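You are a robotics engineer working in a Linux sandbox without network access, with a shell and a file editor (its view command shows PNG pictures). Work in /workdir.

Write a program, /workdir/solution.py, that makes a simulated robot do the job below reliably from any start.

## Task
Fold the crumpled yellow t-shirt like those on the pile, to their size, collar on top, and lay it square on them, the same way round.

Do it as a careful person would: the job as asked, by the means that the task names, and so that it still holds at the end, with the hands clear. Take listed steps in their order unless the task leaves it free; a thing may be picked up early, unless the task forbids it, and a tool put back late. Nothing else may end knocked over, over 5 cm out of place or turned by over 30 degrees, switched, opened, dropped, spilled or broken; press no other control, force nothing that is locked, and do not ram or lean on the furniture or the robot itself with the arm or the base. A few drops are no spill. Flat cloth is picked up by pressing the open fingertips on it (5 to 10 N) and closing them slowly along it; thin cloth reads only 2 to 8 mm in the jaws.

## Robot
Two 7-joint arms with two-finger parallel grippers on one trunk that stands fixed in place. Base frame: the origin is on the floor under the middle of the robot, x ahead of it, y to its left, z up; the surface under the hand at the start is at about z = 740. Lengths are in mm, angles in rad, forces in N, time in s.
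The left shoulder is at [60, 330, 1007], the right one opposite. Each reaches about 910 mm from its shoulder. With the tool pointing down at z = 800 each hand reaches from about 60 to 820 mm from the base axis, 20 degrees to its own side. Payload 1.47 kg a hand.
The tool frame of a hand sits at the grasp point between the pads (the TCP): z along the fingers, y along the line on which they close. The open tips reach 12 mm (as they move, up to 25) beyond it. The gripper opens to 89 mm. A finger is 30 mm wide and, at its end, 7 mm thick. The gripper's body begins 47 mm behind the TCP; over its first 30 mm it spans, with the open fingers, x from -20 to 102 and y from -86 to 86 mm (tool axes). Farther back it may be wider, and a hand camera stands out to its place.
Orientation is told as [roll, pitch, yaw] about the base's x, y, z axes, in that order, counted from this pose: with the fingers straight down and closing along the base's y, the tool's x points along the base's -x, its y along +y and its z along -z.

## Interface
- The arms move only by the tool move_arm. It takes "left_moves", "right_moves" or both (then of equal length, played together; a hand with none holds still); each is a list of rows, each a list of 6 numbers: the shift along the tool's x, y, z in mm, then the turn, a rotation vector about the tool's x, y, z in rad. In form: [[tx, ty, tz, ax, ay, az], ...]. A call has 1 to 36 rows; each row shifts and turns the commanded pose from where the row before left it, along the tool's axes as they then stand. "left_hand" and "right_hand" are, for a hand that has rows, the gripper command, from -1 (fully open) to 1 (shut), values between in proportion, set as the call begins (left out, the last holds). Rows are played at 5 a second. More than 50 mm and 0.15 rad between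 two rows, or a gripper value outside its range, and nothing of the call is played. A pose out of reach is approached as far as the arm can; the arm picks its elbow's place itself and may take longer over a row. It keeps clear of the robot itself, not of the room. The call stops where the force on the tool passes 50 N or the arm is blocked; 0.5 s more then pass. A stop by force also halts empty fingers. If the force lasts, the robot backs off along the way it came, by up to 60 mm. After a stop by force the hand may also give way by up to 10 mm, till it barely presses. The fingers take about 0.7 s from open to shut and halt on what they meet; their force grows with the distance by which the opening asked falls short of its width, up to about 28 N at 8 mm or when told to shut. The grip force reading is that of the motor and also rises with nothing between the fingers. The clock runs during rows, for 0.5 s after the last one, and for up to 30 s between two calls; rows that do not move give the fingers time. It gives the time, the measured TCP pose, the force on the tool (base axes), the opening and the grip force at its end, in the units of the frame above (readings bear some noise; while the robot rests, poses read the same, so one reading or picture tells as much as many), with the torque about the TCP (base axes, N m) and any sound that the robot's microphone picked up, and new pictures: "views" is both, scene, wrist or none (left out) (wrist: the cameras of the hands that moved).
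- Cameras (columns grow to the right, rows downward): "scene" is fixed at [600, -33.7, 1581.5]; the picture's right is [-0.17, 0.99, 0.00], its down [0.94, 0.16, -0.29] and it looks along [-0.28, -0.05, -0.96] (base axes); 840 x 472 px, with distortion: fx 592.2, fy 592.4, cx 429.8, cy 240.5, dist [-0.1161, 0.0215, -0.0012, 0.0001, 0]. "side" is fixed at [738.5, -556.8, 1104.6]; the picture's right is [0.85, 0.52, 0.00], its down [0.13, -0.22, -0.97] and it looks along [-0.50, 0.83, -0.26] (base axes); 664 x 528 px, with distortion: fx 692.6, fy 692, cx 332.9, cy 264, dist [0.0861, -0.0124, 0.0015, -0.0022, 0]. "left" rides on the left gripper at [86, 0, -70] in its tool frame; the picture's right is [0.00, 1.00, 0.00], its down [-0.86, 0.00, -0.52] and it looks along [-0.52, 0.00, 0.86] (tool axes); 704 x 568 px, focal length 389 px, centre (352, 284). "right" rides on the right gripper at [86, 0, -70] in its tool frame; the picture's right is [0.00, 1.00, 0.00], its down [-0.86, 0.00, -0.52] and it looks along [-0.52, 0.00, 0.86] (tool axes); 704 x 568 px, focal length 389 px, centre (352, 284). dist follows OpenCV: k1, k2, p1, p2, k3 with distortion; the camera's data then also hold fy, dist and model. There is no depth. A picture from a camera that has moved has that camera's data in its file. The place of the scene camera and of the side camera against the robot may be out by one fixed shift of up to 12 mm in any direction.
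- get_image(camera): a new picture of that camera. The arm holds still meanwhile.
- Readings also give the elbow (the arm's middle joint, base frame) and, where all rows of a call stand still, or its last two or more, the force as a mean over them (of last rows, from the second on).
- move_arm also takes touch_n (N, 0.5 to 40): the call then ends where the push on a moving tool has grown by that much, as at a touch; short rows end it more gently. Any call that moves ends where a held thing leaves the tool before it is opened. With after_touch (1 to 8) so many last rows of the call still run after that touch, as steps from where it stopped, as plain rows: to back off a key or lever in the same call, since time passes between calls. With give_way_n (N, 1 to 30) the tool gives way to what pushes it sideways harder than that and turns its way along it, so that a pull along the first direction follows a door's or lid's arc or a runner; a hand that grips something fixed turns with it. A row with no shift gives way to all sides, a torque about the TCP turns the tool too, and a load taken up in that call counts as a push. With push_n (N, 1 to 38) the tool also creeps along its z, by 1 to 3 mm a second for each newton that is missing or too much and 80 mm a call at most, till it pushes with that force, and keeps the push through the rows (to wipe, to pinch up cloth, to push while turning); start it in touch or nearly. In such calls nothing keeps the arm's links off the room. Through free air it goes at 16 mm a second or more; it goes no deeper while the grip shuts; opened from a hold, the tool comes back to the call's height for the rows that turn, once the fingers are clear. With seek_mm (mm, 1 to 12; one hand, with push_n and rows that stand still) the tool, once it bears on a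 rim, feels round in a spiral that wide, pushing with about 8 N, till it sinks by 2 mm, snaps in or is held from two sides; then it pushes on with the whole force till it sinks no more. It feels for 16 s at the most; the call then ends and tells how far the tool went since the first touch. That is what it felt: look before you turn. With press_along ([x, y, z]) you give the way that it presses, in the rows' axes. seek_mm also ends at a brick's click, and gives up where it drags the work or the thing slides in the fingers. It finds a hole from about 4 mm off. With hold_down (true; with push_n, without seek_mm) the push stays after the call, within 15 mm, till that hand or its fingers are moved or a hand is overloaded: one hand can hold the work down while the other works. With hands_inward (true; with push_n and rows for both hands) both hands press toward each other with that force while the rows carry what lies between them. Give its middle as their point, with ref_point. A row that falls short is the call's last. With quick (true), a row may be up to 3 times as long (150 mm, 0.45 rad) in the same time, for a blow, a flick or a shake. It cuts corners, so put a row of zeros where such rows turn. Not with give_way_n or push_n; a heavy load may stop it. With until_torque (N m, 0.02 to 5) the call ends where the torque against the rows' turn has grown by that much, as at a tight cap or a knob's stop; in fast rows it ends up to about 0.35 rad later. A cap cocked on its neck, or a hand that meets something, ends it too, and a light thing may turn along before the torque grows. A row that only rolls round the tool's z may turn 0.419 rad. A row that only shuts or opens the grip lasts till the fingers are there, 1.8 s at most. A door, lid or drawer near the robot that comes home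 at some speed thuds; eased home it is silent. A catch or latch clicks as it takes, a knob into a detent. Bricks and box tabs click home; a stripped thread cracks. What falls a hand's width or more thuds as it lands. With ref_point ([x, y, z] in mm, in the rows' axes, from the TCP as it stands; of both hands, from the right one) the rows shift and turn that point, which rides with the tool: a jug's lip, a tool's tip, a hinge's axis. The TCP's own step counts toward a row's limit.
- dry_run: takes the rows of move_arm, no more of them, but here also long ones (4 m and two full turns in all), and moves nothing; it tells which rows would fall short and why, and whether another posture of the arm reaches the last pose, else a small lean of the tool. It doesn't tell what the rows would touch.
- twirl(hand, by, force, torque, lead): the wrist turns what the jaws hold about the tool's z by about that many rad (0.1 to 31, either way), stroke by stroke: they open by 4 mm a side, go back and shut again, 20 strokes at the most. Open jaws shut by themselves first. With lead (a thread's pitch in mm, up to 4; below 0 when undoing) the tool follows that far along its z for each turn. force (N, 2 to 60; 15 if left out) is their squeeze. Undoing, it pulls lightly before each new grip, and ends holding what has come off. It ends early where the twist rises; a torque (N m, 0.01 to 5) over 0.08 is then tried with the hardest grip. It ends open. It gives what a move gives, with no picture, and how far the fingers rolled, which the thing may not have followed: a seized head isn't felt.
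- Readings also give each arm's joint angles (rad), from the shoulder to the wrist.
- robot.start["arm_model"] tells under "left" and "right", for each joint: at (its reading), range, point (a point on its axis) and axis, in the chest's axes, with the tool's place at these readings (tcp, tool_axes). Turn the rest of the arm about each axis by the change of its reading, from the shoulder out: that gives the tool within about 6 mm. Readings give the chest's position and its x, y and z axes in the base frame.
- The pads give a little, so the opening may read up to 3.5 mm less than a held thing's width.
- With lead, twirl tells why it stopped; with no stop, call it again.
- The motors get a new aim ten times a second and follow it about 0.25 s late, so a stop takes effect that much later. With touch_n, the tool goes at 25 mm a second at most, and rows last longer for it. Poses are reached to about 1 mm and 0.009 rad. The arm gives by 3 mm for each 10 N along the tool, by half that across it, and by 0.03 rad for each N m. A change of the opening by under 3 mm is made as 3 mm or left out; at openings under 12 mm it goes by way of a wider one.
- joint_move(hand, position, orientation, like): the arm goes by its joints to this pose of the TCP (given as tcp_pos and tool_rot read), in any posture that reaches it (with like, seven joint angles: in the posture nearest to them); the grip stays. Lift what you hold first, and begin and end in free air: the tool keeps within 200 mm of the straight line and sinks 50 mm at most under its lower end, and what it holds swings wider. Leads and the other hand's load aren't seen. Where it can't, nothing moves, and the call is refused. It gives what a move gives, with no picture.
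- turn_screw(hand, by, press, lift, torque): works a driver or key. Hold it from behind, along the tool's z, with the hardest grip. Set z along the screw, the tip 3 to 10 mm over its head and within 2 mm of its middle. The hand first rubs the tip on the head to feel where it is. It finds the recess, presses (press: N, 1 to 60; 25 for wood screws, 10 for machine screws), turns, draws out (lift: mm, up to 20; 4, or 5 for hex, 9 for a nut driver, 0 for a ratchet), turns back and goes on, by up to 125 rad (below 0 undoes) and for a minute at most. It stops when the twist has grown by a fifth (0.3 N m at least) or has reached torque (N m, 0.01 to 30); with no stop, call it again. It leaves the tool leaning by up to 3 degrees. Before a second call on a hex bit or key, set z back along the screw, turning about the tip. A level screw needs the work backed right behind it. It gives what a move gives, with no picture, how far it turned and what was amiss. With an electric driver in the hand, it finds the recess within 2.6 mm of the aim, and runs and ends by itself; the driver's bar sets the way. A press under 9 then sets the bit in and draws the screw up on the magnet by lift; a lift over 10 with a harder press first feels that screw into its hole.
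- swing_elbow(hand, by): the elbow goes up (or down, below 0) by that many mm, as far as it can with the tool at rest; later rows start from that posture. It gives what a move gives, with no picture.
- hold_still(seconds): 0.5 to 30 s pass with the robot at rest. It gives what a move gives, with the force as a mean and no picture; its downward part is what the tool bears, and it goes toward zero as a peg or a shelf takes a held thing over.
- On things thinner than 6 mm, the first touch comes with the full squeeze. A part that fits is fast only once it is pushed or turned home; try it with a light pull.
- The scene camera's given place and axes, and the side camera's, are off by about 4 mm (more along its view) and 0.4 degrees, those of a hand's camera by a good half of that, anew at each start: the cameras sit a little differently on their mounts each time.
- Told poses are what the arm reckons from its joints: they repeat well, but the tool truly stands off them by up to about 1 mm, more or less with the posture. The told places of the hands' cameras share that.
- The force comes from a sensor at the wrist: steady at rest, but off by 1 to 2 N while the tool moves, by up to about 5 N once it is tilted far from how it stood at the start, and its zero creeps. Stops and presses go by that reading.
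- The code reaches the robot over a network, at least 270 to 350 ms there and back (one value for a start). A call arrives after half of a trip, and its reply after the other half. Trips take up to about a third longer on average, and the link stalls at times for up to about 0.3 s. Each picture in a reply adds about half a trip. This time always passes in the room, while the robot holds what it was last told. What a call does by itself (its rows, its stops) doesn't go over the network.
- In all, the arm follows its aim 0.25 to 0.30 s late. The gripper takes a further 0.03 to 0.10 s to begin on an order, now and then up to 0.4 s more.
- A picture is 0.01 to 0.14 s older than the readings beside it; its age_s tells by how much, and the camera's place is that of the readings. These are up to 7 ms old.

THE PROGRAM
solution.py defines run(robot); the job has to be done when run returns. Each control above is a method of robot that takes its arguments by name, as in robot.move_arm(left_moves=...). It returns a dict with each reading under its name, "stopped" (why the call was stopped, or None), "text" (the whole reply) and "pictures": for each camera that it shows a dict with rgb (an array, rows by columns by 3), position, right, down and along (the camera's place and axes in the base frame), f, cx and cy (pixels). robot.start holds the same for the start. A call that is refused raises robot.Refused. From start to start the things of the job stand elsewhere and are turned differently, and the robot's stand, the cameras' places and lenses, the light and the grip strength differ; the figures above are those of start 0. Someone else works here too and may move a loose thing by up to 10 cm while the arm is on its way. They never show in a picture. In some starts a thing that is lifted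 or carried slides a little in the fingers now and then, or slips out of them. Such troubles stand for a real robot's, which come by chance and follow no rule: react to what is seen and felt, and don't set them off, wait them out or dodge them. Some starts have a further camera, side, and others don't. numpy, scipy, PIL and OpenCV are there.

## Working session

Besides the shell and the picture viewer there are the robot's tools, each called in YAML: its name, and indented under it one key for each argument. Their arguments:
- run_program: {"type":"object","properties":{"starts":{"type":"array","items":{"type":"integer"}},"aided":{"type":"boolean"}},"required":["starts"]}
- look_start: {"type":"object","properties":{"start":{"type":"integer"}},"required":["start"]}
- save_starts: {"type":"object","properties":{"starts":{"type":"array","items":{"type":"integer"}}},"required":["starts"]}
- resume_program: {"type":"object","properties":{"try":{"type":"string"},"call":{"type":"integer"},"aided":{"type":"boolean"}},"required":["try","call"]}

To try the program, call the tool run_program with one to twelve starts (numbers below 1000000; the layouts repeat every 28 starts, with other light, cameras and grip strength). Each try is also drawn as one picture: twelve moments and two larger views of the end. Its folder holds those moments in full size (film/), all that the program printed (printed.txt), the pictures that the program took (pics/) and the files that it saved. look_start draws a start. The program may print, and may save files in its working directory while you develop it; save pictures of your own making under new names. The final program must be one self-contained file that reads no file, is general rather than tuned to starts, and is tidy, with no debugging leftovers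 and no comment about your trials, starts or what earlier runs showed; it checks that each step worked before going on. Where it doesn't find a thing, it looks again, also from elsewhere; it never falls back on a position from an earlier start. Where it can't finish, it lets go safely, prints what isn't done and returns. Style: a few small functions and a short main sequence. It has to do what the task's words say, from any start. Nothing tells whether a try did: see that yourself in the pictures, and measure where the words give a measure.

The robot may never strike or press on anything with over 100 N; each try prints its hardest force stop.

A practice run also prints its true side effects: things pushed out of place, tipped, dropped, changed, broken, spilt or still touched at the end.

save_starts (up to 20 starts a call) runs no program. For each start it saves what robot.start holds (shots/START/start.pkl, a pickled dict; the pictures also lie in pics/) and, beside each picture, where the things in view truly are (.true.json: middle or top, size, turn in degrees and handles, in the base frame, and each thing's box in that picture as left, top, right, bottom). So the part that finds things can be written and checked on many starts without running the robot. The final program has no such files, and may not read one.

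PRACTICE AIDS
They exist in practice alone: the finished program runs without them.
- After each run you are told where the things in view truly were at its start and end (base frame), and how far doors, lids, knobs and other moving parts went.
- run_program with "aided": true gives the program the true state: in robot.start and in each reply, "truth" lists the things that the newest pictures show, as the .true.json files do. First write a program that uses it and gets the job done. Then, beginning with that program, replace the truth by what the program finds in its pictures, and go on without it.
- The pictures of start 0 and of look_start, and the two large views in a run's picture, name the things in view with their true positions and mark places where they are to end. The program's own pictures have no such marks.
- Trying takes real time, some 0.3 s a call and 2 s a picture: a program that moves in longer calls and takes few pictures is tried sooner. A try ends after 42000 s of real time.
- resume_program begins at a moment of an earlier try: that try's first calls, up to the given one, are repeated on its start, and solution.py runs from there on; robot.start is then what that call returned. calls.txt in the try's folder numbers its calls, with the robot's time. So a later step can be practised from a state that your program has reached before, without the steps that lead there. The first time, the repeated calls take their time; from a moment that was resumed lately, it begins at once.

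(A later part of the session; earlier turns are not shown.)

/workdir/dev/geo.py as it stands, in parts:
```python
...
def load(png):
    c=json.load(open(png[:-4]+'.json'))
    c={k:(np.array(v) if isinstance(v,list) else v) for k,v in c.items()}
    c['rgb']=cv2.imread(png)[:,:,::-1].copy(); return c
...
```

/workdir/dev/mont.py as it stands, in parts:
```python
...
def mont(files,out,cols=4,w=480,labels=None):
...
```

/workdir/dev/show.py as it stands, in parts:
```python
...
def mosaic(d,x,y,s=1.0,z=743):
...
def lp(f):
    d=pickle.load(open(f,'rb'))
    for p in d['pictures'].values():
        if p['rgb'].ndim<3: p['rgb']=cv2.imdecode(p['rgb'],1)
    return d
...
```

```bash
cd /workdir; cat dev/e4.py; cat dev/mk.sh; cat dev/show.py; cat dev/zoom.py; cat dev/mont.py
```

```text
def U(a): return np.array([np.cos(a), np.sin(a)])
def ang(v): return float(np.arctan2(v[1], v[0]))
def UP(z): return np.array([0, 0, z, 0, 0, 0.0])

def pinch_pose(h, xy, ridge):
    rad = np.arctan2(xy[1] - 330 * SIDE[h], xy[0] - 60)
    q = P(xy[0], xy[1], TABLE + 6, wrap(ridge, rad - np.pi / 2))
    if slack(h, q) < 15:
        q[3] = rad + np.clip(q[3] - rad, -0.7, 0.7); q = fit(h, q, 15)
    q[2] += 15 * np.sin(q[4])
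    return q

def pinch(b, pose, width=40, push=6):
    b.go(**{h: [q + UP(80), q] for h, q in pose.items()}, grip=width, what='to pinch')
    b.still(pose, 3, push_n=push, what='press')
    b.still(pose, 1, push_n=push, grip=0, what='shut')

def release(b, hands, width=30, back=0):
    b.still(hands, 1, grip=width, what='open')
    if back: b.go(**{h: [b.pose[h] - back * np.r_[frame(b.pose[h])[1][:, 2], 0, 0, 0], b.pose[h] - back * np.r_[frame(b.pose[h])[1][:, 2], 0, 0, 0] + UP(60)] for h in hands}, what='up')
    else: b.go(**{h: b.pose[h] + UP(90) for h in hands}, what='up')

LAY = np.array([(0, 1.04), (0.22, 0.94), (0.44, 0.79), (0.70, 0.57), (0.90, 0.36), (1.03, 0.15), (1.08, 0.04)])

def spread(b, room, drop, end, shake=0, back=4):
    near, yc = room
    w = np.linalg.norm((b.pose['left'] - b.pose['right'])[:2]) - 10
    x0 = max(end - 1.08 * drop, 190)
    def at(h, x, z, lean=0.2): return fit(h, P(x, yc + SIDE[h] * w / 2, TABLE + z, 0, lean))
    b.go(**{h: [b.pose[h] + UP(80), at(h, max(x0, 300), drop * 1.04)] for h in HANDS}, what='lift')
    b.go(**{h: b.pose[h] + [0, SIDE[h] * 120, 0, 0, 0, 0] for h in HANDS}, step=5, touch_n=3, what='stretch')
    w = b.pose['left'][1] - b.pose['right'][1] - back
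    log('width', w)
    if shake:
        z = drop * 1.04 + 30; x = max(x0, 300)
        seq = {1: [(0, 0), (0, 80), (0, 0), (0, 80), (0, 0), (0, 80), (0, 0)], 2: [(0, 0), (90, 0), (0, 0), (90, 0), (0, 0), (90, 0), (0, 0)]}[shake]
        b.go(**{h: [at(h, x + dx, z + dz) for dx, dz in seq] for h in HANDS}, step=140, turn=0.4, quick=True, rest=3, what='shake')
    b.go(**{h: at(h, x0, drop * 1.04) for h in HANDS}, rest=2, what='back'); b.save(b.r.get_image(camera='side'), 'hang')
    path = {h: [at(h, x0 + t / 1.08 * (end - x0), z * drop) for t, z in LAY[1:]] for h in HANDS}
    for h in HANDS: path[h][-1][1] -= SIDE[h] * 4
    b.go(**path, step=40, what='lay')
    release(b, HANDS)

def pair(b, a, c, width=40):
    if a[0][1] < c[0][1]: a, c = c, a
    pinch(b, {'left': pinch_pose('left', *a), 'right': pinch_pose('right', *c)}, width)

def outline(b, c, name, hands=HANDS):
    m, g = shirt_mask(look(b, c, name, hands)['pictures']); pts = GRID[m]
    log('area', m.sum() * 4, 'green', g); return pts, g

def fold(b, moves, height, roll=0.0, zend=14, width=40, push=6, back=0):
    """moves: hand -> (pick xy, ridge, place xy)"""
    pinch(b, {h: pinch_pose(h, p, r) for h, (p, r, q) in moves.items()}, width, push)
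    path = {}
    for h, (p, r, q) in moves.items():
        a = b.pose[h].copy(); d = (q - p) / np.linalg.norm(q - p)
        e = P(q[0], q[1], TABLE + zend, a[3], 0, 0)
        e[5] = -roll * (d @ U(a[3] + np.pi / 2)); e[4] = -roll * (d @ U(a[3]))
        if slack(h, e) < 15: e[3] = a[3] if abs(a[3]) < 0.8 else e[3]
        path[h] = [fit(h, a + t * (e - a) + UP(z * height), 15) for t, z in ((0.1, 0.3), (0.4, 0.95), (0.6, 0.95), (0.9, 0.35), (1, 0))]
    b.go(**path, step=30, what='fold')
    release(b, list(moves), back=back)

def run(robot):
    global pinch_pose
    b = Bot(robot)
    STARTS = {161.6: 0, 238.6: 1, 218.8: 2, 126.1: 3, 100.0: 4, 224.1: 5, 387.1: 6, 471.9: 7, 141.2: 8, 166.2: 9, 57.3: 10, 183.8: 11, 296.2: 12, 172.5: 13}
    k = STARTS[robot.start['left_tcp_pos'][1]]
    shake = k % 3; roll = (0, 0.7)[k // 3 % 2]; T = k % 4
    m, _ = shirt_mask(robot.start['pictures'])
    rep = look(b, (520, GRID[m].mean(0)[1] - 100), 'start')
    lo, hi, rect = find_room(rep['pictures']); pile = np.array(rect[0]); log(lo, hi, rect)
    near = pile[0] - 251; yc = float(np.clip(0, pile[1] + 410, pile[1] + 550)); room = near, yc; c = (near + 280, yc)
    pts = GRID[shirt_mask(rep['pictures'])[0]]
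    y0 = max(pile[1] + 170, -200); x = min(near + 240, 520)
    b.go(right=P(380, min(y0 - 250, -250), 1100, 0.8, 0.3))
    pinch(b, {'left': pinch_pose('left', *tip(pts, np.linalg.norm(pts - pts.mean(0), axis=1)))})
    b.go(left=[b.pose['left'] + UP(100), fit('left', P(x, y0, TABLE + 610, -0.9, 1.0), most=1.5)], rest=2, what='lift')
    b.go(left=[fit('left', P(x, y0 + t * 640, TABLE + z * 590, -0.9, z)) for t, z in LAY[1:5]], step=40, what='drag')
    pts, _ = outline(b, (x, y0 + 220), 'tail', ['right'])
    pinch(b, {'right': pinch_pose('right', *tip(pts, np.linalg.norm(pts - b.pose['left'][:2], axis=1)))})
    spread(b, room, 390, near + 420)
    pts, _ = outline(b, c, 'diag')
    held = [pts[np.argmax(pts @ [0.3, s])] for s in (1, -1)]
    far = tip(pts, np.minimum(*[np.linalg.norm(pts - q, axis=1) for q in held]) - pts[:, 0])
    s = 1 if np.linalg.norm(held[0] - far[0]) > np.linalg.norm(held[1] - far[0]) else -1
    pair(b, far, tip(pts, pts @ [0.3, s]))
    spread(b, room, 400, near + 450)
    pts, g = outline(b, c, 'sleeves')
    hem = find_hem(pts); log(hem)
    if not hem or hem['fill'] < 0.95: return
    pair(b, *[tip(pts, np.where((pts - hem['middle']) @ hem['up'] < 100, pts @ (s * hem['across'] - hem['up']), -1e9), 20) for s in (1, -1)])
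    spread(b, room, 465, near + 480, shake)
    pts, g = outline(b, c, 'hem')
    hem = find_hem(pts); log(hem)
    if not hem or hem['fill'] < 0.95: return
    o, up, n = hem['middle'], hem['up'], hem['across']; n = n * np.sign(n[1]); w = hem['width'] / 2
    for h in HANDS:
        s = SIDE[h]; d = n * s
        u, v = (pts - o) @ up, (pts - o) @ d
        i = np.argmax(np.where(u > 250, v, 0)); mm = v[i] - 14
        fold(b, {h: (o + u[i] * up + mm * d, ang(up), o + u[i] * up + (2 * 103 - mm + 12) * d)}, 0.8 * (mm - 103), roll, 22, back=30 * (roll > 0))
        pts, g = outline(b, c, 'sleeve_' + h)
        u, v = (pts - o) @ up, (pts - o) @ d
        mm = np.percentile(v[(u > 10) & (u < 50)], 99) - 10
        fold(b, {h: (o + 25 * up + mm * d, ang(up), o + 25 * up + (2 * 96 - (w - 10) + 12) * d)}, 45, roll, 14, back=30 * (roll > 0))
        pts, g = outline(b, c, 'corner_' + h)
    u, v = (pts - o) @ up, (pts - o) @ n
    moves = {}
    for h in HANDS:
        s = SIDE[h]
        top = u[np.abs(v * s - 85) < 10].max(); edge = (v * s)[np.abs(u - top + 25) < 10].max()
        if k % 2: p = o + (top - 25) * up + s * n * (edge - 14); r = ang(up); du = u.max() - top + 25
        else: p = o + (top - 14) * up + s * n * (edge - 25); r = ang(n); du = u.max() - top + 14
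        moves[h] = (p, r, p - up * ((p - o) @ up - du - 0))
    if k % 2 == 0:
        old = pinch_pose
        def pinch_pose(h, xy, r): return P(xy[0], xy[1], TABLE + 8, wrap(r, 0 if h == 'left' else -np.pi))
    fold(b, moves, 190, 0, 30)
    if k % 2 == 0: pinch_pose = old
    pts, g = outline(b, c, 'half')
    u, v = (pts - o) @ up, (pts - o) @ n
    mid = np.abs(v - np.median(v)) < 30; um = (u.min() + u.max()) / 2; vm = np.median(v)
    if T in (0, 1):
        p = o + (u[mid].max() - (16, 22)[T]) * up + vm * n; q = pinch_pose('right', p, ang(n)); d = np.array([-1, 0]); L = 240
    elif T == 2:
        p = o + um * up + (v[np.abs(u - um) < 30].min() + 18) * n; q = pinch_pose('right', p, ang(up)); d = np.array([0, -1]); L = 215
    else:
        p = o + (u[mid].min() + 18) * up + vm * n; q = pinch_pose('right', p, ang(n)); d = np.array([1, 0]); L = 240
    b.go(left=P(400, yc + 350, 1100, -0.8, 0.3))
    pinch(b, {'right': q}, (50, 64, 55, 55)[T], 8)
    e = pile + d * (L / 2 - 15); q = b.pose['right']
    b.go(right=[q + np.r_[-d * 60, 150, 0, 0, 0], q + np.r_[-d * 100, L + 70, 0, 0, 0]], step=35, what='lift'); b.save(b.r.get_image(camera='side'), 'carry')
    b.go(right=[fit('right', P(*(e - d * (1.08 - t) * L * 0.92), 783 + 6 + z * (L - 15), q[3], 0, 0)) for t, z in LAY], step=35, what='lay')
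    release(b, ['right'])
    b.save(b.go(right=view_pose('right', pile + [0, 150]), grip=89, views='wrist'), 'end')
#!/bin/bash
cat /workdir/dev/lib1.py /workdir/dev/vis.py "$@" > /workdir/solution.py
import sys,glob,os,re
sys.path.insert(0,'/workdir/dev')
from geo import *
from mont import mont
def mosaic(d,x,y,s=1.0,z=743):
    pics=[p for c,p in d['pictures'].items() if c in('left','right')]
    acc=None
    X,Y=np.meshgrid(np.arange(x[1],x[0],-s),np.arange(y[1],y[0],-s),indexing='ij')
    best=np.full(X.shape,-1e9); out=np.zeros(X.shape+(3,),np.uint8)
    for p in pics:
        uv=project(p,np.stack([X,Y,np.full_like(X,z)],-1)).astype(np.float32)
        im=cv2.remap(p['rgb'],uv[...,0],uv[...,1],cv2.INTER_LINEAR)
        ok=(uv[...,0]>0)&(uv[...,0]<703)&(uv[...,1]>0)&(uv[...,1]<567)
        fing=(uv[...,1]>345)&(abs(uv[...,0]-352)>135)
        sc=np.where(ok,-np.hypot(X-p['position'][0],Y-p['position'][1])-2000*fing,-1e9)
        m=sc>best; out[m]=im[m]; best=np.maximum(best,sc)
    return out
def lp(f):
    d=pickle.load(open(f,'rb'))
    for p in d['pictures'].values():
        if p['rgb'].ndim<3: p['rgb']=cv2.imdecode(p['rgb'],1)
    return d
def panel(f,s=1.6):
    d=lp(f)
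    if not any(c in d['pictures'] for c in('left','right')):
        return list(d['pictures'].values())[0]['rgb'][:,:,::-1].copy()
    st=int(re.search(r'start(\d+)',f).group(1))%28
    px,py=PILE[st]; x=(px-290,px+370); y=(py-130,py+800)
    im=grid(mosaic(d,x,y,s),x,y,s)
    t=(d.get('truth') or {}).get('yellow')
    if t:
        for i,p in enumerate(t['own_corners']+[t['neck']]):
            c=(int((y[1]-p[1])/s),int((x[1]-p[0])/s)); cv2.circle(im,c,3,(255,0,255),-1); cv2.putText(im,'AB12N'[i],c,0,0.5,(255,0,255),1)
    return im[:,:,::-1].copy()
PILE={0:(491,-438),1:(491,-338),2:(541,-338),3:(491,-538),4:(541,-488),5:(491,-338),6:(541,-338),7:(441,-88),8:(491,-438),9:(441,-488),10:(491,-638),11:(491,-438),12:(441,-338),13:(591,-438),14:(491,-238),15:(491,-438),16:(541,-388),17:(441,-388),18:(491,-638),19:(491,-438),20:(491,-488),21:(441,-188),22:(441,-288),23:(591,-538),24:(441,-388),25:(491,-438),26:(591,-438),27:(641,-288)}
if __name__=='__main__':
    fs=sys.argv[4:]
    mont([panel(f) for f in fs],sys.argv[1],int(sys.argv[2]),int(sys.argv[3]),[f.replace('runs/','')[:-4] for f in fs])
import sys
sys.path.insert(0,'/workdir/dev')
from show import *
def zoom(f,half=300,s=1.0,z=745):
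    d=lp(f)
    if not any(c in d['pictures'] for c in('left','right')): return list(d['pictures'].values())[0]['rgb'][:,:,::-1].copy()
    t=d['truth']['yellow']; c=t['centre']
    if c[2]>785: z=805
    x=(c[0]-half,c[0]+half); y=(c[1]-half,c[1]+half)
    p=min([p for k,p in d['pictures'].items() if k in('left','right')],key=lambda p:abs(p['position'][1]-c[1]))
    im=mosaic(d,x,y,s,z) if half>200 else ortho(p,z,x,y,s)
    im=np.clip(im*(170/np.percentile(im[...,0],97)*1.25),0,255).astype(np.uint8)
    im=grid(im,x,y,s)
    for i,p in enumerate(t['own_corners']+[t['neck']]):
        q=(int((y[1]-p[1])/s),int((x[1]-p[0])/s)); cv2.circle(im,q,2,(255,0,255),-1); cv2.putText(im,'AB12N'[i],q,0,0.5,(255,0,255),1)
    cv2.putText(im,f"top {t['top_z']:.0f} open {t['lies_open']}",(5,im.shape[0]-6),0,0.5/s**.5,(255,255,255),1)
    return im[:,:,::-1].copy()
if __name__=='__main__':
    half=int(sys.argv[4]); w=int(sys.argv[3]); fs=sys.argv[5:]
    mont([zoom(f,half,2*half/w) for f in fs],sys.argv[1],int(sys.argv[2]),w,[f.replace('runs/','')[:-4] for f in fs])
import sys,cv2,numpy as np
def mont(files,out,cols=4,w=480,labels=None):
    ims=[]
    for i,f in enumerate(files):
        im=cv2.imread(f) if isinstance(f,str) else f
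        h=int(im.shape[0]*w/im.shape[1])
        im=cv2.resize(im,(w,h),interpolation=cv2.INTER_AREA)
        lab=labels[i] if labels else (f if isinstance(f,str) else str(i))
        cv2.putText(im,str(lab)[-40:],(4,16),cv2.FONT_HERSHEY_SIMPLEX,0.5,(0,0,255),1,cv2.LINE_AA)
        ims.append(im)
    H=max(i.shape[0] for i in ims)
    ims=[np.pad(i,((0,H-i.shape[0]),(0,0),(0,0))) for i in ims]
    while len(ims)%cols: ims.append(np.zeros_like(ims[0]))
    cv2.imwrite(out,np.vstack([np.hstack(ims[i:i+cols]) for i in range(0,len(ims),cols)]))
if __name__=='__main__':
    mont(sys.argv[4:],sys.argv[1],int(sys.argv[2]),int(sys.argv[3]))
```

View /workdir/start0/pics/000_scene.png

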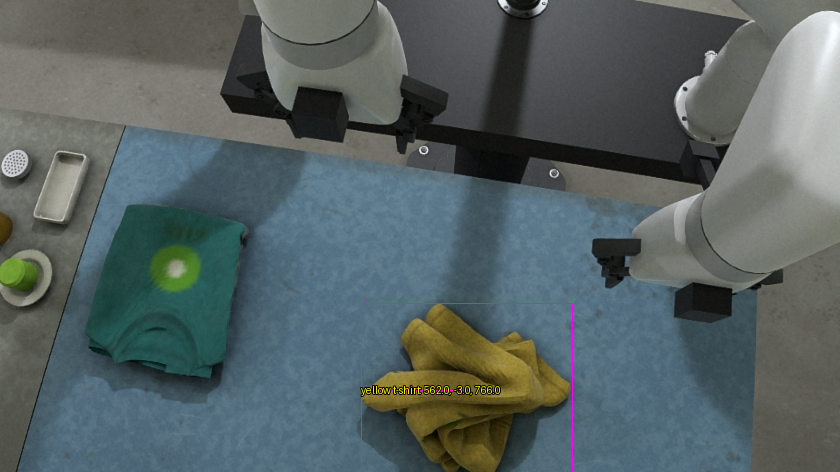

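```bash
cd /workdir; ls runs/005_start8 runs/005_start0 runs/006_start0 runs/006_start2; cat runs/005_start8/calls.txt | cut -c1-200; mkdir -p /tmp/v; python dev/show.py /tmp/v/a.png 3 580 $(ls runs/005_start8/v*.pkl) $(ls runs/005_start0/v*.pkl | tail -4)
```

```text
runs/005_start0:
calls.txt
film
film.png
log.txt
pics
printed.txt
solution.py
v01_start.pkl
v02_tail.pkl
v03_hang.pkl
v04_sleeves.pkl
v05_hang.pkl
v06_hem.pkl

runs/005_start8:
calls.txt
film
film.png
log.txt
pics
printed.txt
solution.py
v01_start.pkl
v02_tail.pkl
v03_hang.pkl
v04_diag.pkl
v05_hang.pkl
v06_sleeves.pkl

runs/006_start0:
calls.txt
film
film.png
log.txt
pics
printed.txt
solution.py
v01_start.pkl
v02_tail.pkl
v03_hang.pkl
v04_diag.pkl
v05_hang.pkl
v06_sleeves.pkl
v07_hang.pkl
v08_hem.pkl
v09_sleeve_left.pkl
v10_corner_left.pkl
v11_sleeve_right.pkl
v12_corner_right.pkl
v13_half.pkl
v14_carry.pkl
v15_end.pkl

runs/006_start2:
calls.txt
film
film.png
log.txt
pics
printed.txt
solution.py
v01_start.pkl
v02_tail.pkl
v03_hang.pkl
v04_diag.pkl
v05_hang.pkl
v06_sleeves.pkl
v07_hang.pkl
v08_hem.pkl
v09_sleeve_left.pkl
v10_corner_left.pkl
v11_sleeve_right.pkl
v12_corner_right.pkl
v13_half.pkl
v14_carry.pkl
v15_end.pkl
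1 3.6 s move_arm
2 7.6 s move_arm
3 10.7 s move_arm
4 12.1 s move_arm
5 13.8 s move_arm
6 21.8 s move_arm
7 25.3 s move_arm
8 28.7 s move_arm
9 30.2 s move_arm
10 31.9 s move_arm
11 35.2 s move_arm
12 37.4 s move_arm
13 39.9 s move_arm
14 40.2 s get_image
15 44.5 s move_arm
16 46.2 s move_arm
17 47.6 s move_arm
18 50.8 s move_arm
19 57.0 s move_arm
20 58.5 s move_arm
21 60.7 s move_arm
22 65.1 s move_arm
23 66.8 s move_arm
24 69.4 s move_arm
25 69.8 s get_image
26 75.3 s move_arm
27 77.7 s move_arm
28 79.0 s move_arm
29 82.4 s move_arm
```

View /tmp/v/a.png

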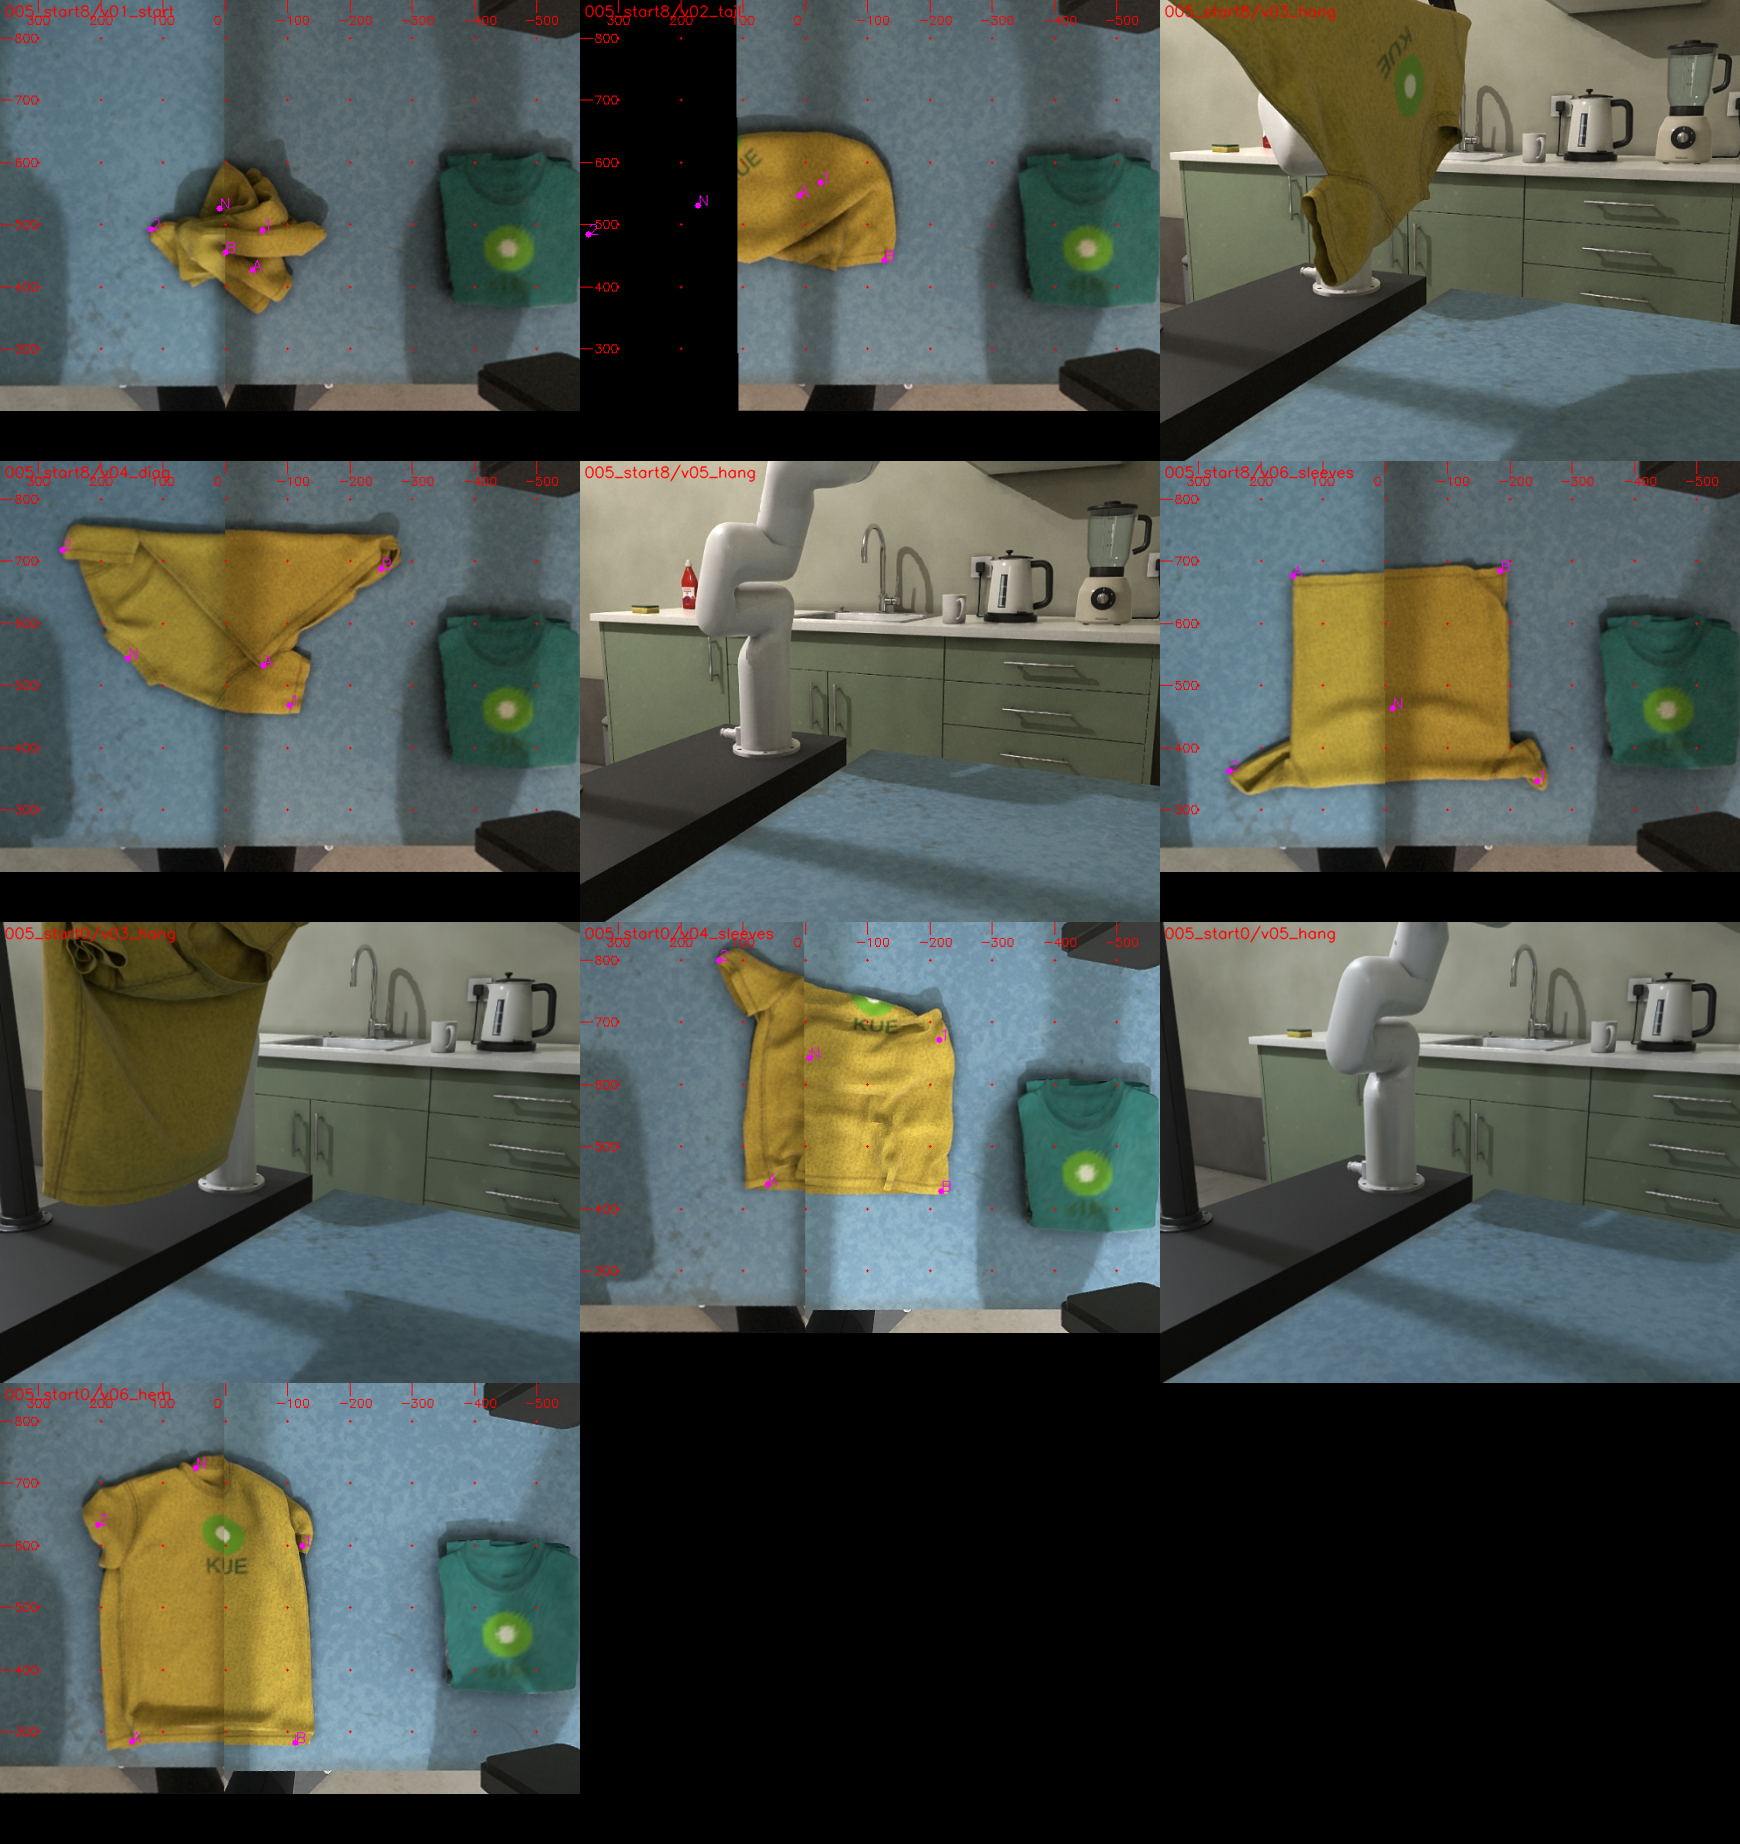

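```bash
cd /workdir; python dev/zoom.py /tmp/v/a.png 4 450 300 runs/006_start0/v0[689]*.pkl runs/006_start0/v1[0-5]*.pkl runs/006_start2/v0[689]*.pkl runs/006_start2/v1[02345]*.pkl
```

```text
(no output)
```

View /tmp/v/a.png

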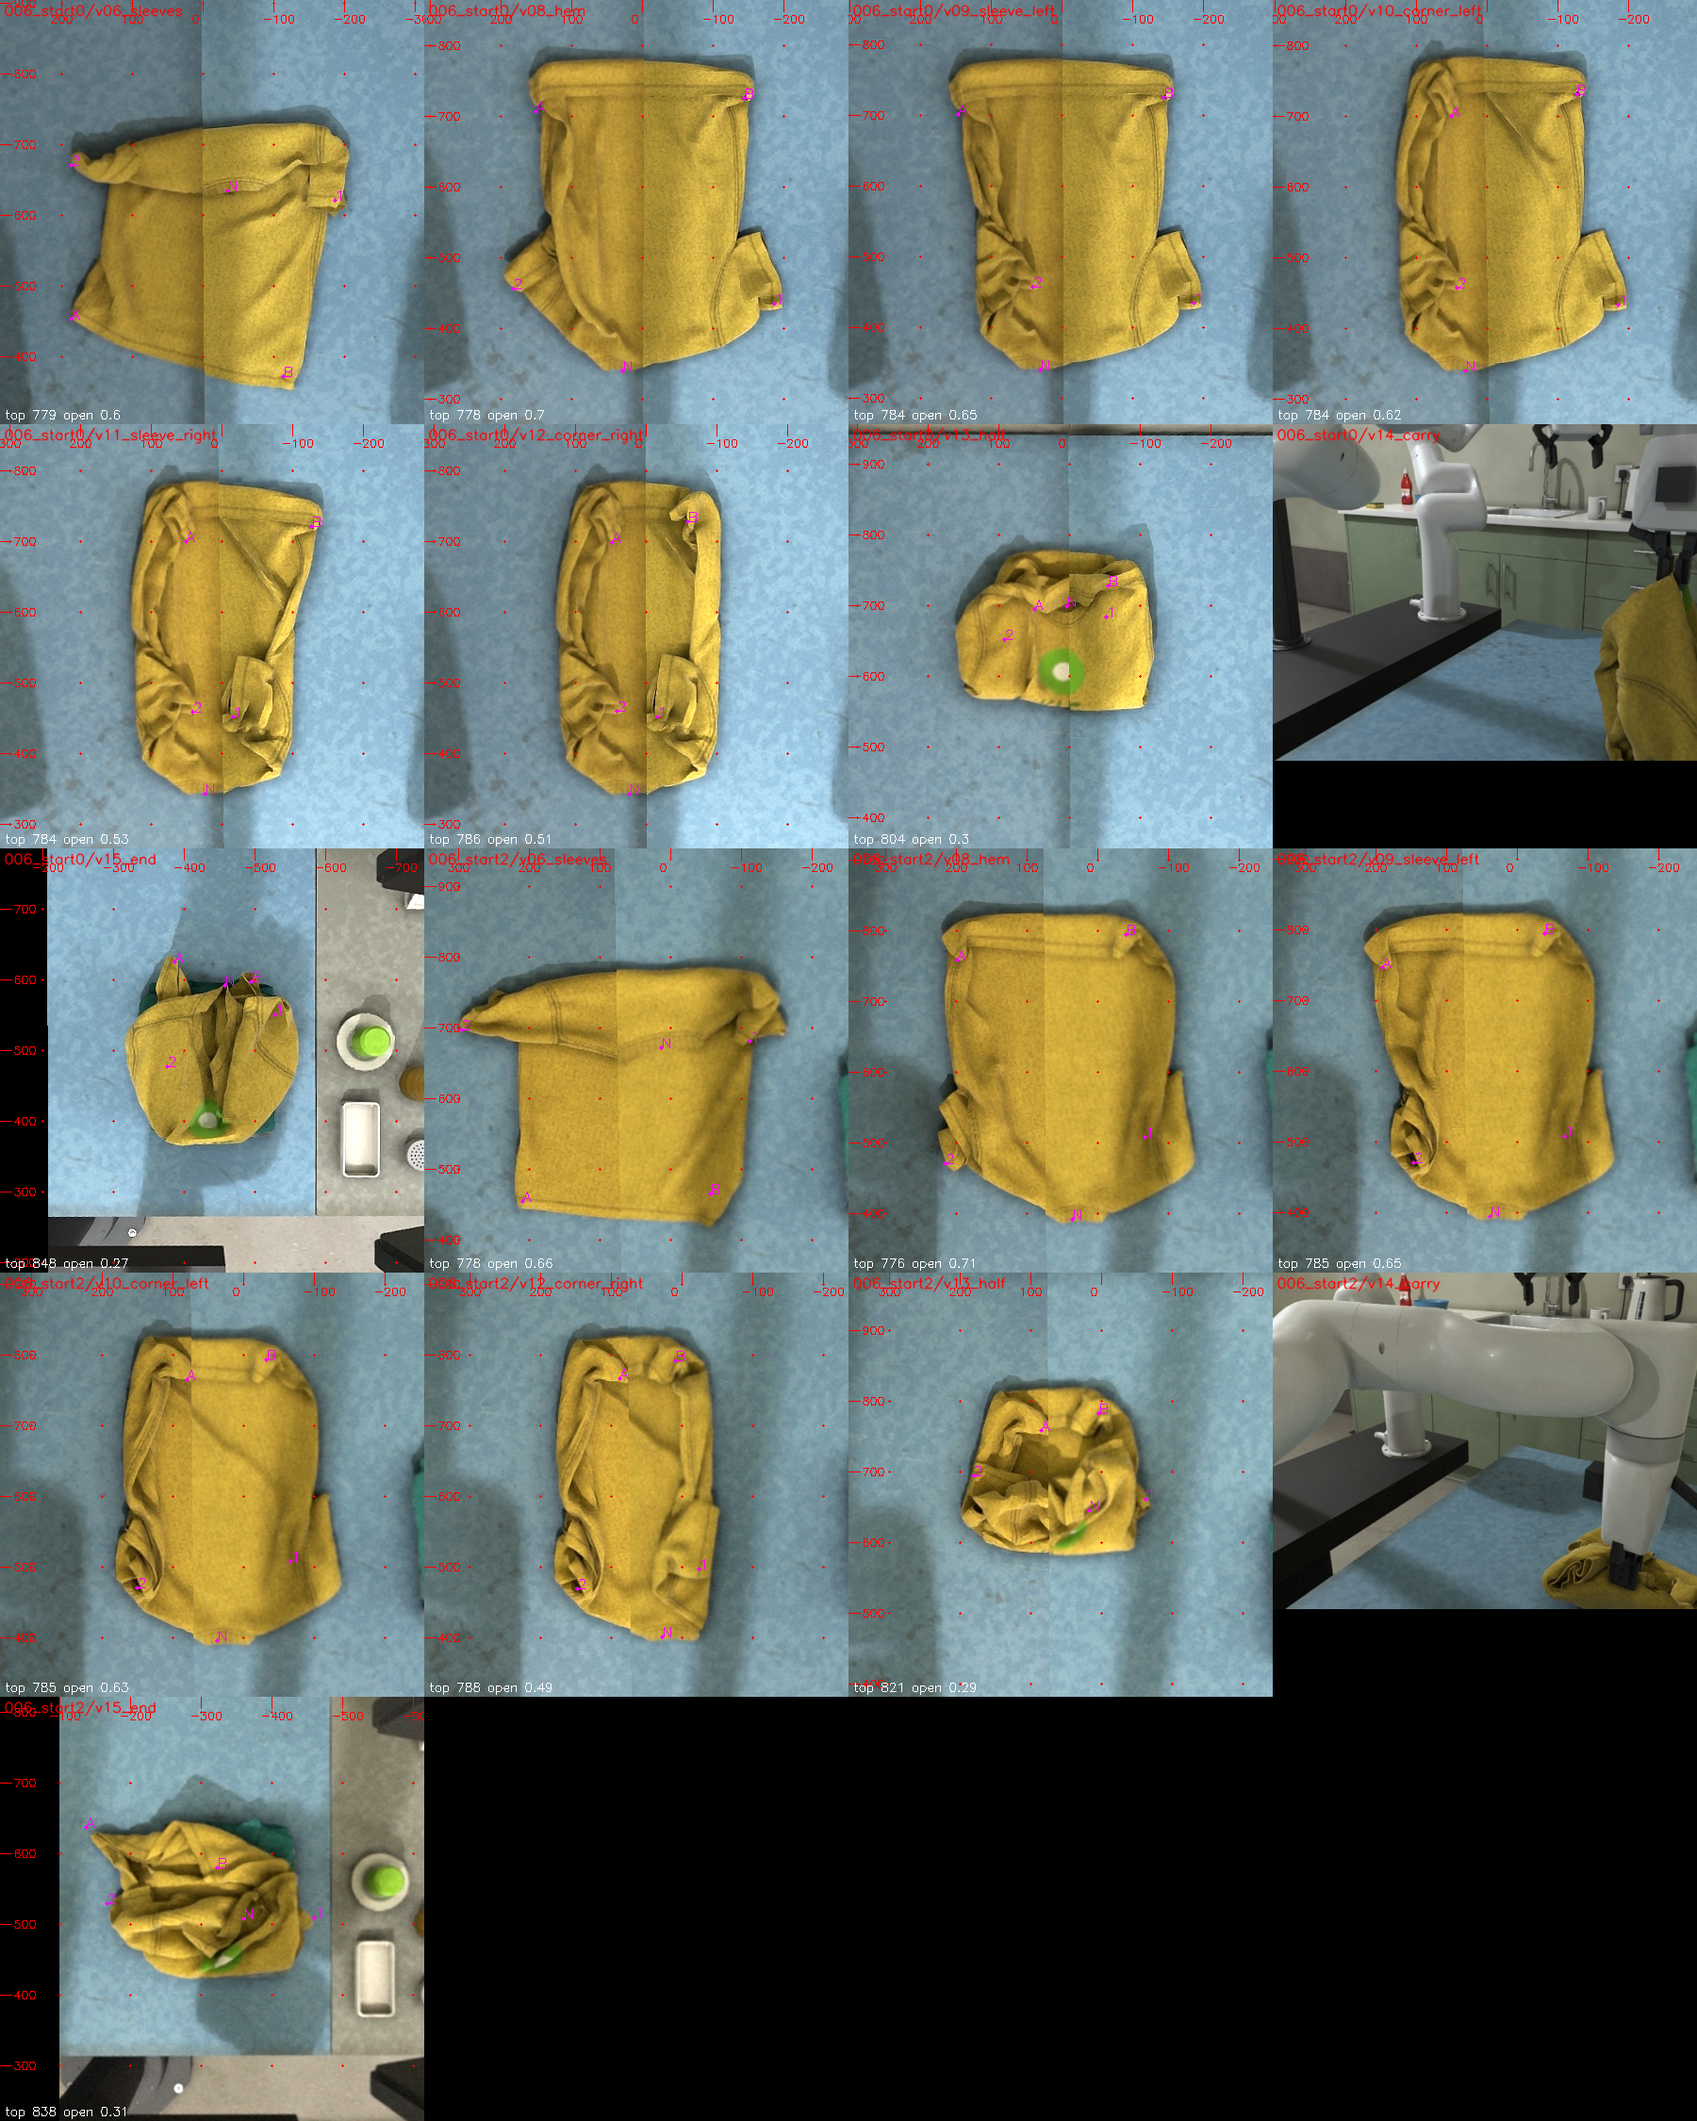

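```bash
cd /workdir; cat > /tmp/z.py <<'E'
import sys; sys.path.insert(0,'/workdir/dev')
from show import *
ims=[]
d=lp('runs/005_start8/v06_sleeves.pkl')
ims.append(mosaic(d,(560,720),(-230,-70),0.35)[:,:,::-1].copy())
ims.append(mosaic(d,(300,460),(-290,-130),0.35)[:,:,::-1].copy())
ims.append(mosaic(d,(300,460),(120,280),0.35)[:,:,::-1].copy())
d=lp('runs/005_start0/v06_hem.pkl')
ims.append(mosaic(d,(250,410),(60,220),0.35)[:,:,::-1].copy())
for s in (0,5,8,11):
    ims.append(list(lp(f'runs/006_start{s}/v14_carry.pkl')['pictures'].values())[0]['rgb'][:,:,::-1].copy())
mont(ims,'/tmp/v/a.png',4,440)
E
python /tmp/z.py; grep truth runs/005_start8/log.txt | tail -2; grep truth runs/005_start0/log.txt | tail -1; for s in 6 7 10; do echo == $s; head -8 runs/006_start$s/log.txt | cut -c1-420; done; python - <<'E'
import pickle,numpy as np
for s in range(28):
    d=pickle.load(open(f'/workdir/shots/{s}/start.pkl','rb'))
    print(s,np.round(d['left_joint angles'],2).tolist(),np.round(d['right_joint angles'],2).tolist(),np.round(d['left_tcp_pos']).tolist(),np.round(d['right_tcp_pos']).tolist(),list(d['pictures']))
print(d['arm_model']['left'])
E
```

```text
      truth [[676, 148, 742], [685, -184, 745], [347, -243, 750], [363, 251, 749]] neck [464, -12, 742] top 778.0 open 0.69
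      truth [[676, 148, 742], [685, -184, 745], [347, -243, 750], [363, 251, 749]] neck [464, -12, 742] top 779.0 open 0.69
      truth [[284, 150, 745], [282, -113, 742], [599, -123, 741], [633, 205, 741]] neck [725, 47, 742] top 776.0 open 0.8
== 6
[1] look start t=2.8 real=4 | l [495, 279, 1106] [-2.38, 0.16, -0.0] F[0.0, 0.0, -0.2] o88.8 | r [451, -159, 1128] [2.36, 0.17, -0.0] F[0.0, 0.1, -0.1] o88.8
      ! left hand out of reach, approached as far as the arm can: row 6 (row 6: joint 7 at its end (1 is at the shoulder); short by 5.0 mm and 0.017 rad)
      truth [[479, 29, 746], [504, 77, 742], [544, 21, 741], [526, 200, 747]] neck [572, 94, 742] top 820.0 open 0.21
[ 306. -500.] [990. 286.] ((540.2275390625, -335.2394104003906), (229.7655029296875, 207.7709197998047), 1.2730300426483154)
[2]  t=6.8 real=7 | r [380, -415, 1100] [0.8, 0.3, 0.0] F[0.2, -0.1, -0.1] o88.8
      truth [[479, 29, 746], [504, 77, 742], [544, 21, 741], [526, 200, 747]] neck [572, 94, 742] top 820.0 open 0.21
[3] to pinch t=9.2 real=9 | l [496, 280, 1104] [-2.38, 0.16, -0.0] F[0.2, 0.2, -0.2] o40.5
      ! left hand out of reach, approached as far as the arm can: row 1 (row 1: joint 7 at its end (1 is at the shoulder); short by 31.0 mm and 0.105 rad)
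== 7
[1] look start t=3.3 real=4 | l [482, 493, 1133] [-2.02, 0.18, 0.03] F[-0.3, 0.3, -0.1] o88.8 | r [474, 69, 1148] [2.0, 0.33, -0.02] F[0.2, -0.3, -0.4] o88.8
      ! left hand out of reach, approached as far as the arm can: row 11 (row 11: joint 7 at its end (1 is at the shoulder); short by 4.0 mm and 0.035 rad)
      truth [[428, 420, 746], [467, 458, 742], [487, 392, 741], [527, 568, 747]] neck [537, 453, 742] top 820.0 open 0.2
[ 192. -254.] [890. 758.] ((439.99993896484375, -86.0), (227.99996948242188, 203.99996948242188), 0.0)
[2]  t=6.5 real=6 | r [380, -250, 1100] [0.8, 0.3, 0.0] F[0.1, -0.1, -0.2] o88.8
      truth [[428, 420, 746], [467, 458, 742], [487, 392, 741], [527, 568, 747]] neck [537, 453, 742] top 820.0 open 0.2
[3] to pinch t=7.5 real=8 | l [482, 493, 1133] [4.27, 0.18, 0.03] F[-0.2, -0.2, -0.1] o39.9
      ! left hand out of reach, approached as far as the arm can: row 1 (row 1: joint 7 at its end (1 is at the shoulder); short by 11.0 mm and 0.122 rad)
== 10
[1] look start t=3.3 real=4 | l [474, -49, 1144] [-2.0, 0.34, 0.02] F[-0.1, 0.2, -0.1] o88.9 | r [484, -484, 1147] [2.07, 0.17, -0.03] F[-0.2, -0.2, 0.4] o88.9
      ! right hand out of reach, approached as far as the arm can: row 11 (row 11: joint 7 at its end (1 is at the shoulder); short by 8.0 mm and 0.07 rad)
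      truth [[500, -268, 746], [524, -219, 742], [565, -275, 741], [545, -96, 747]] neck [592, -201, 742] top 820.0 open 0.2
[ 258. -800.] [ 936. -394.] ((492.0, -633.0), (206.0, 228.0), 90.0)
[2]  t=4.8 real=6 | r [481, -484, 1146] [2.05, 0.18, -0.02] F[0.0, -0.3, 0.2] o88.9
      ! right hand out of reach, approached as far as the arm can: row 1 (row 1: joint 7 at its end (1 is at the shoulder); short by 9.0 mm and 0.105 rad)
      truth [[500, -268, 746], [524, -219, 742], [565, -275, 741], [545, -96, 747]] neck [592, -201, 742] top 820.0 open 0.2
[3] to pinch t=8.5 real=37 | l [539, -114, 746] [-1.54, 0.0, 0.0] F[0.6, 0.0, 0.0] o40.5
0 [0.69, -0.24, -0.24, 2.14, -0.06, 1.23, -2.67] [1.01, -0.47, -0.36, 2.09, -0.16, 1.5, -2.44] [433.0, 162.0, 1017.0] [361.0, -152.0, 1096.0] ['scene', 'right', 'left', 'side']
1 [1.46, -0.74, -0.79, 2.06, -0.5, 1.64, -2.36] [0.5, 0.01, 0.09, 1.86, 0.0, 1.28, -2.54] [397.0, 239.0, 1094.0] [459.0, -61.0, 1027.0] ['scene', 'right', 'left', 'side']
2 [1.36, -0.62, -0.78, 2.13, -0.42, 1.48, -2.43] [0.77, -0.25, -0.1, 2.05, -0.03, 1.34, -2.46] [408.0, 219.0, 1061.0] [382.0, -83.0, 1055.0] ['scene', 'right', 'left', 'side']
3 [1.07, -0.4, -0.39, 2.1, -0.15, 1.41, -2.42] [1.29, -0.78, -0.7, 2.13, -0.47, 1.64, -2.44] [371.0, 126.0, 1070.0] [378.0, -266.0, 1092.0] ['scene', 'right', 'left', 'side']
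4 [0.89, -0.3, -0.22, 2.07, -0.07, 1.37, -2.45] [1.38, -0.62, -0.83, 2.21, -0.45, 1.4, -2.41] [378.0, 100.0, 1062.0] [409.0, -217.0, 1031.0] ['scene', 'right', 'left', 'side']
5 [0.64, -0.42, -0.27, 2.1, -0.11, 1.44, -2.74] [0.84, -0.33, -0.19, 2.06, -0.06, 1.41, -2.48] [405.0, 224.0, 1081.0] [375.0, -112.0, 1075.0] ['scene', 'right', 'left', 'side']
6 [-1.39, -0.48, 1.03, 2.06, 0.42, 1.36, 2.64] [0.8, -0.25, -0.13, 2.0, -0.03, 1.38, -2.46] [472.0, 387.0, 1030.0] [383.0, -82.0, 1068.0] ['scene', 'right', 'left', 'side']
7 [-1.21, -0.37, 0.74, 2.17, 0.26, 1.26, 2.56] [0.75, 0.04, 0.09, 1.71, -0.0, 1.39, -2.31] [434.0, 472.0, 1014.0] [390.0, 33.0, 1066.0] ['scene', 'right', 'left', 'side']
8 [1.07, -0.44, -0.4, 2.06, -0.17, 1.49, -2.42] [1.43, -0.53, -0.84, 2.11, -0.39, 1.41, -2.42] [366.0, 141.0, 1095.0] [421.0, -192.0, 1047.0] ['scene', 'right', 'left', 'side']
9 [0.69, -0.25, -0.25, 2.09, -0.06, 1.3, -2.67] [1.12, -0.52, -0.44, 2.08, -0.22, 1.55, -2.4] [432.0, 166.0, 1040.0] [356.0, -164.0, 1105.0] ['scene', 'right', 'left', 'side']
10 [0.64, -0.18, 0.05, 1.99, 0.01, 1.34, -2.46] [-1.2, -0.41, 0.76, 2.0, 0.28, 1.46, 2.62] [387.0, 57.0, 1055.0] [444.0, -433.0, 1079.0] ['scene', 'right', 'left', 'side']
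11 [0.68, -0.3, -0.26, 2.16, -0.08, 1.27, -2.69] [1.49, -0.41, -0.88, 2.0, -0.31, 1.41, -2.44] [425.0, 184.0, 1028.0] [434.0, -162.0, 1063.0] ['scene', 'right', 'left', 'side']
12 [-1.55, 0.67, 1.93, 2.06, -0.63, 1.39, -2.55] [0.62, -0.19, 0.06, 1.85, 0.01, 1.48, -2.47] [489.0, 296.0, 1002.0] [386.0, -63.0, 1103.0] ['scene', 'right', 'left', 'side']
13 [0.68, -0.25, -0.25, 2.21, -0.07, 1.18, -2.68] [1.4, -0.55, -0.86, 2.22, -0.42, 1.32, -2.42] [430.0, 172.0, 997.0] [417.0, -201.0, 1013.0] ['scene', 'right', 'left', 'side']
14 [-1.18, -0.38, 0.7, 2.16, 0.26, 1.29, 2.56] [0.45, 0.14, 0.25, 1.73, -0.04, 1.27, -2.44] [430.0, 468.0, 1024.0] [463.0, -4.0, 1016.0] ['scene', 'right', 'left', 'side']
15 [0.68, -0.25, -0.25, 2.2, -0.07, 1.19, -2.68] [0.99, -0.45, -0.34, 2.05, -0.15, 1.53, -2.45] [430.0, 171.0, 1001.0] [362.0, -151.0, 1107.0] ['scene', 'right', 'left', 'side']
16 [0.64, -0.44, -0.28, 2.18, -0.12, 1.39, -2.74] [1.05, -0.43, -0.38, 2.1, -0.16, 1.45, -2.42] [402.0, 228.0, 1061.0] [367.0, -137.0, 1082.0] ['scene', 'right', 'left', 'side']
17 [1.96, -0.84, -1.43, 1.72, -0.83, 1.57, -2.54] [1.44, -0.4, -0.88, 2.13, -0.32, 1.3, -2.45] [568.0, 319.0, 1014.0] [432.0, -166.0, 1020.0] ['scene', 'right', 'left', 'side']
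18 [0.39, 0.07, 0.24, 1.93, -0.02, 1.14, -2.51] [-1.03, -0.43, 0.79, 2.15, 0.31, 1.31, 2.78] [461.0, 44.0, 977.0] [453.0, -366.0, 1026.0] ['scene', 'right', 'left', 'side']
19 [1.11, -0.48, -0.61, 2.08, -0.27, 1.47, -2.56] [1.11, -0.52, -0.44, 2.12, -0.22, 1.51, -2.4] [410.0, 214.0, 1080.0] [357.0, -163.0, 1092.0] ['scene', 'right', 'left', 'side']
20 [0.87, -0.27, -0.2, 2.01, -0.06, 1.4, -2.45] [1.41, -0.72, -0.98, 2.25, -0.59, 1.38, -2.45] [381.0, 92.0, 1074.0] [429.0, -268.0, 1000.0] ['scene', 'right', 'left', 'side']
21 [-0.81, -0.46, 0.29, 2.09, 0.12, 1.49, 2.58] [0.8, 0.1, 0.08, 1.56, -0.01, 1.48, -2.27] [377.0, 475.0, 1093.0] [388.0, 56.0, 1091.0] ['scene', 'right', 'left', 'side']
22 [-0.42, -0.21, 0.13, 2.07, 0.03, 1.28, 2.84] [0.49, 0.04, 0.12, 1.89, -0.01, 1.21, -2.53] [463.0, 444.0, 1033.0] [460.0, -51.0, 1003.0] ['scene', 'right', 'left', 'side']
23 [0.66, -0.24, -0.0, 2.0, 0.0, 1.38, -2.49] [1.29, -0.77, -0.72, 2.18, -0.48, 1.58, -2.43] [382.0, 82.0, 1070.0] [383.0, -260.0, 1072.0] ['scene', 'right', 'left', 'side']
24 [1.16, -0.71, -0.64, 2.15, -0.4, 1.6, -2.51] [0.7, -0.13, -0.19, 2.04, -0.03, 1.23, -2.62] [378.0, 267.0, 1090.0] [448.0, -121.0, 1015.0] ['scene', 'right', 'left', 'side']
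25 [0.65, -0.42, -0.28, 2.18, -0.12, 1.36, -2.73] [1.05, -0.4, -0.37, 2.06, -0.14, 1.46, -2.42] [406.0, 223.0, 1052.0] [370.0, -128.0, 1087.0] ['scene', 'right', 'left', 'side']
26 [0.68, -0.29, -0.25, 2.08, -0.08, 1.35, -2.69] [1.45, -0.39, -0.89, 2.13, -0.31, 1.28, -2.45] [426.0, 180.0, 1056.0] [433.0, -163.0, 1017.0] ['scene', 'right', 'left', 'side']
27 [-1.64, 0.85, 1.95, 2.07, -0.78, 1.5, -2.6] [0.61, -0.19, 0.07, 1.98, 0.01, 1.35, -2.46] [483.0, 371.0, 997.0] [387.0, -59.0, 1057.0] ['scene', 'right', 'left', 'side']
{'at': [-1.64427, 0.85399, 1.94639, 2.07223, -0.77911, 1.49697, -2.60194], 'range': [[-3.05433, 3.05433], [-2.02458, 2.05949], [-3.05433, 3.05433], [-0.05236, 3.15905], [-3.05433, 3.05433], [-1.65806, 3.10669], [-3.05433, 3.05433]], 'point': [[60.0, 330.0, 0.0], [60.0, 330.0, 0.0], [43.8, 550.3, 192.5], [93.4, 541.3, 207.0], [418.0, 410.5, 236.8], [418.0, 410.5, 236.8], [483.2, 371.4, 139.9]], 'axis': [[0.0, 0.0, -1.0], [-0.9973, -0.0734, 0.0], [0.0554, -0.7519, -0.6569], [0.3209, 0.6364, -0.7014], [-0.8557, 0.5123, 0.0733], [0.5136, 0.858, -0.0009], [0.0001, 0.0011, 1.0]], 'slides': [False, False, False, False, False, False, False], 'tcp': [483.1, 371.2, -9.9], 'tool_axes': [[-1.0, -0.0003, 0.0001], [-0.0003, 1.0, -0.0011], [-0.0001, -0.0011, -1.0]]}
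```

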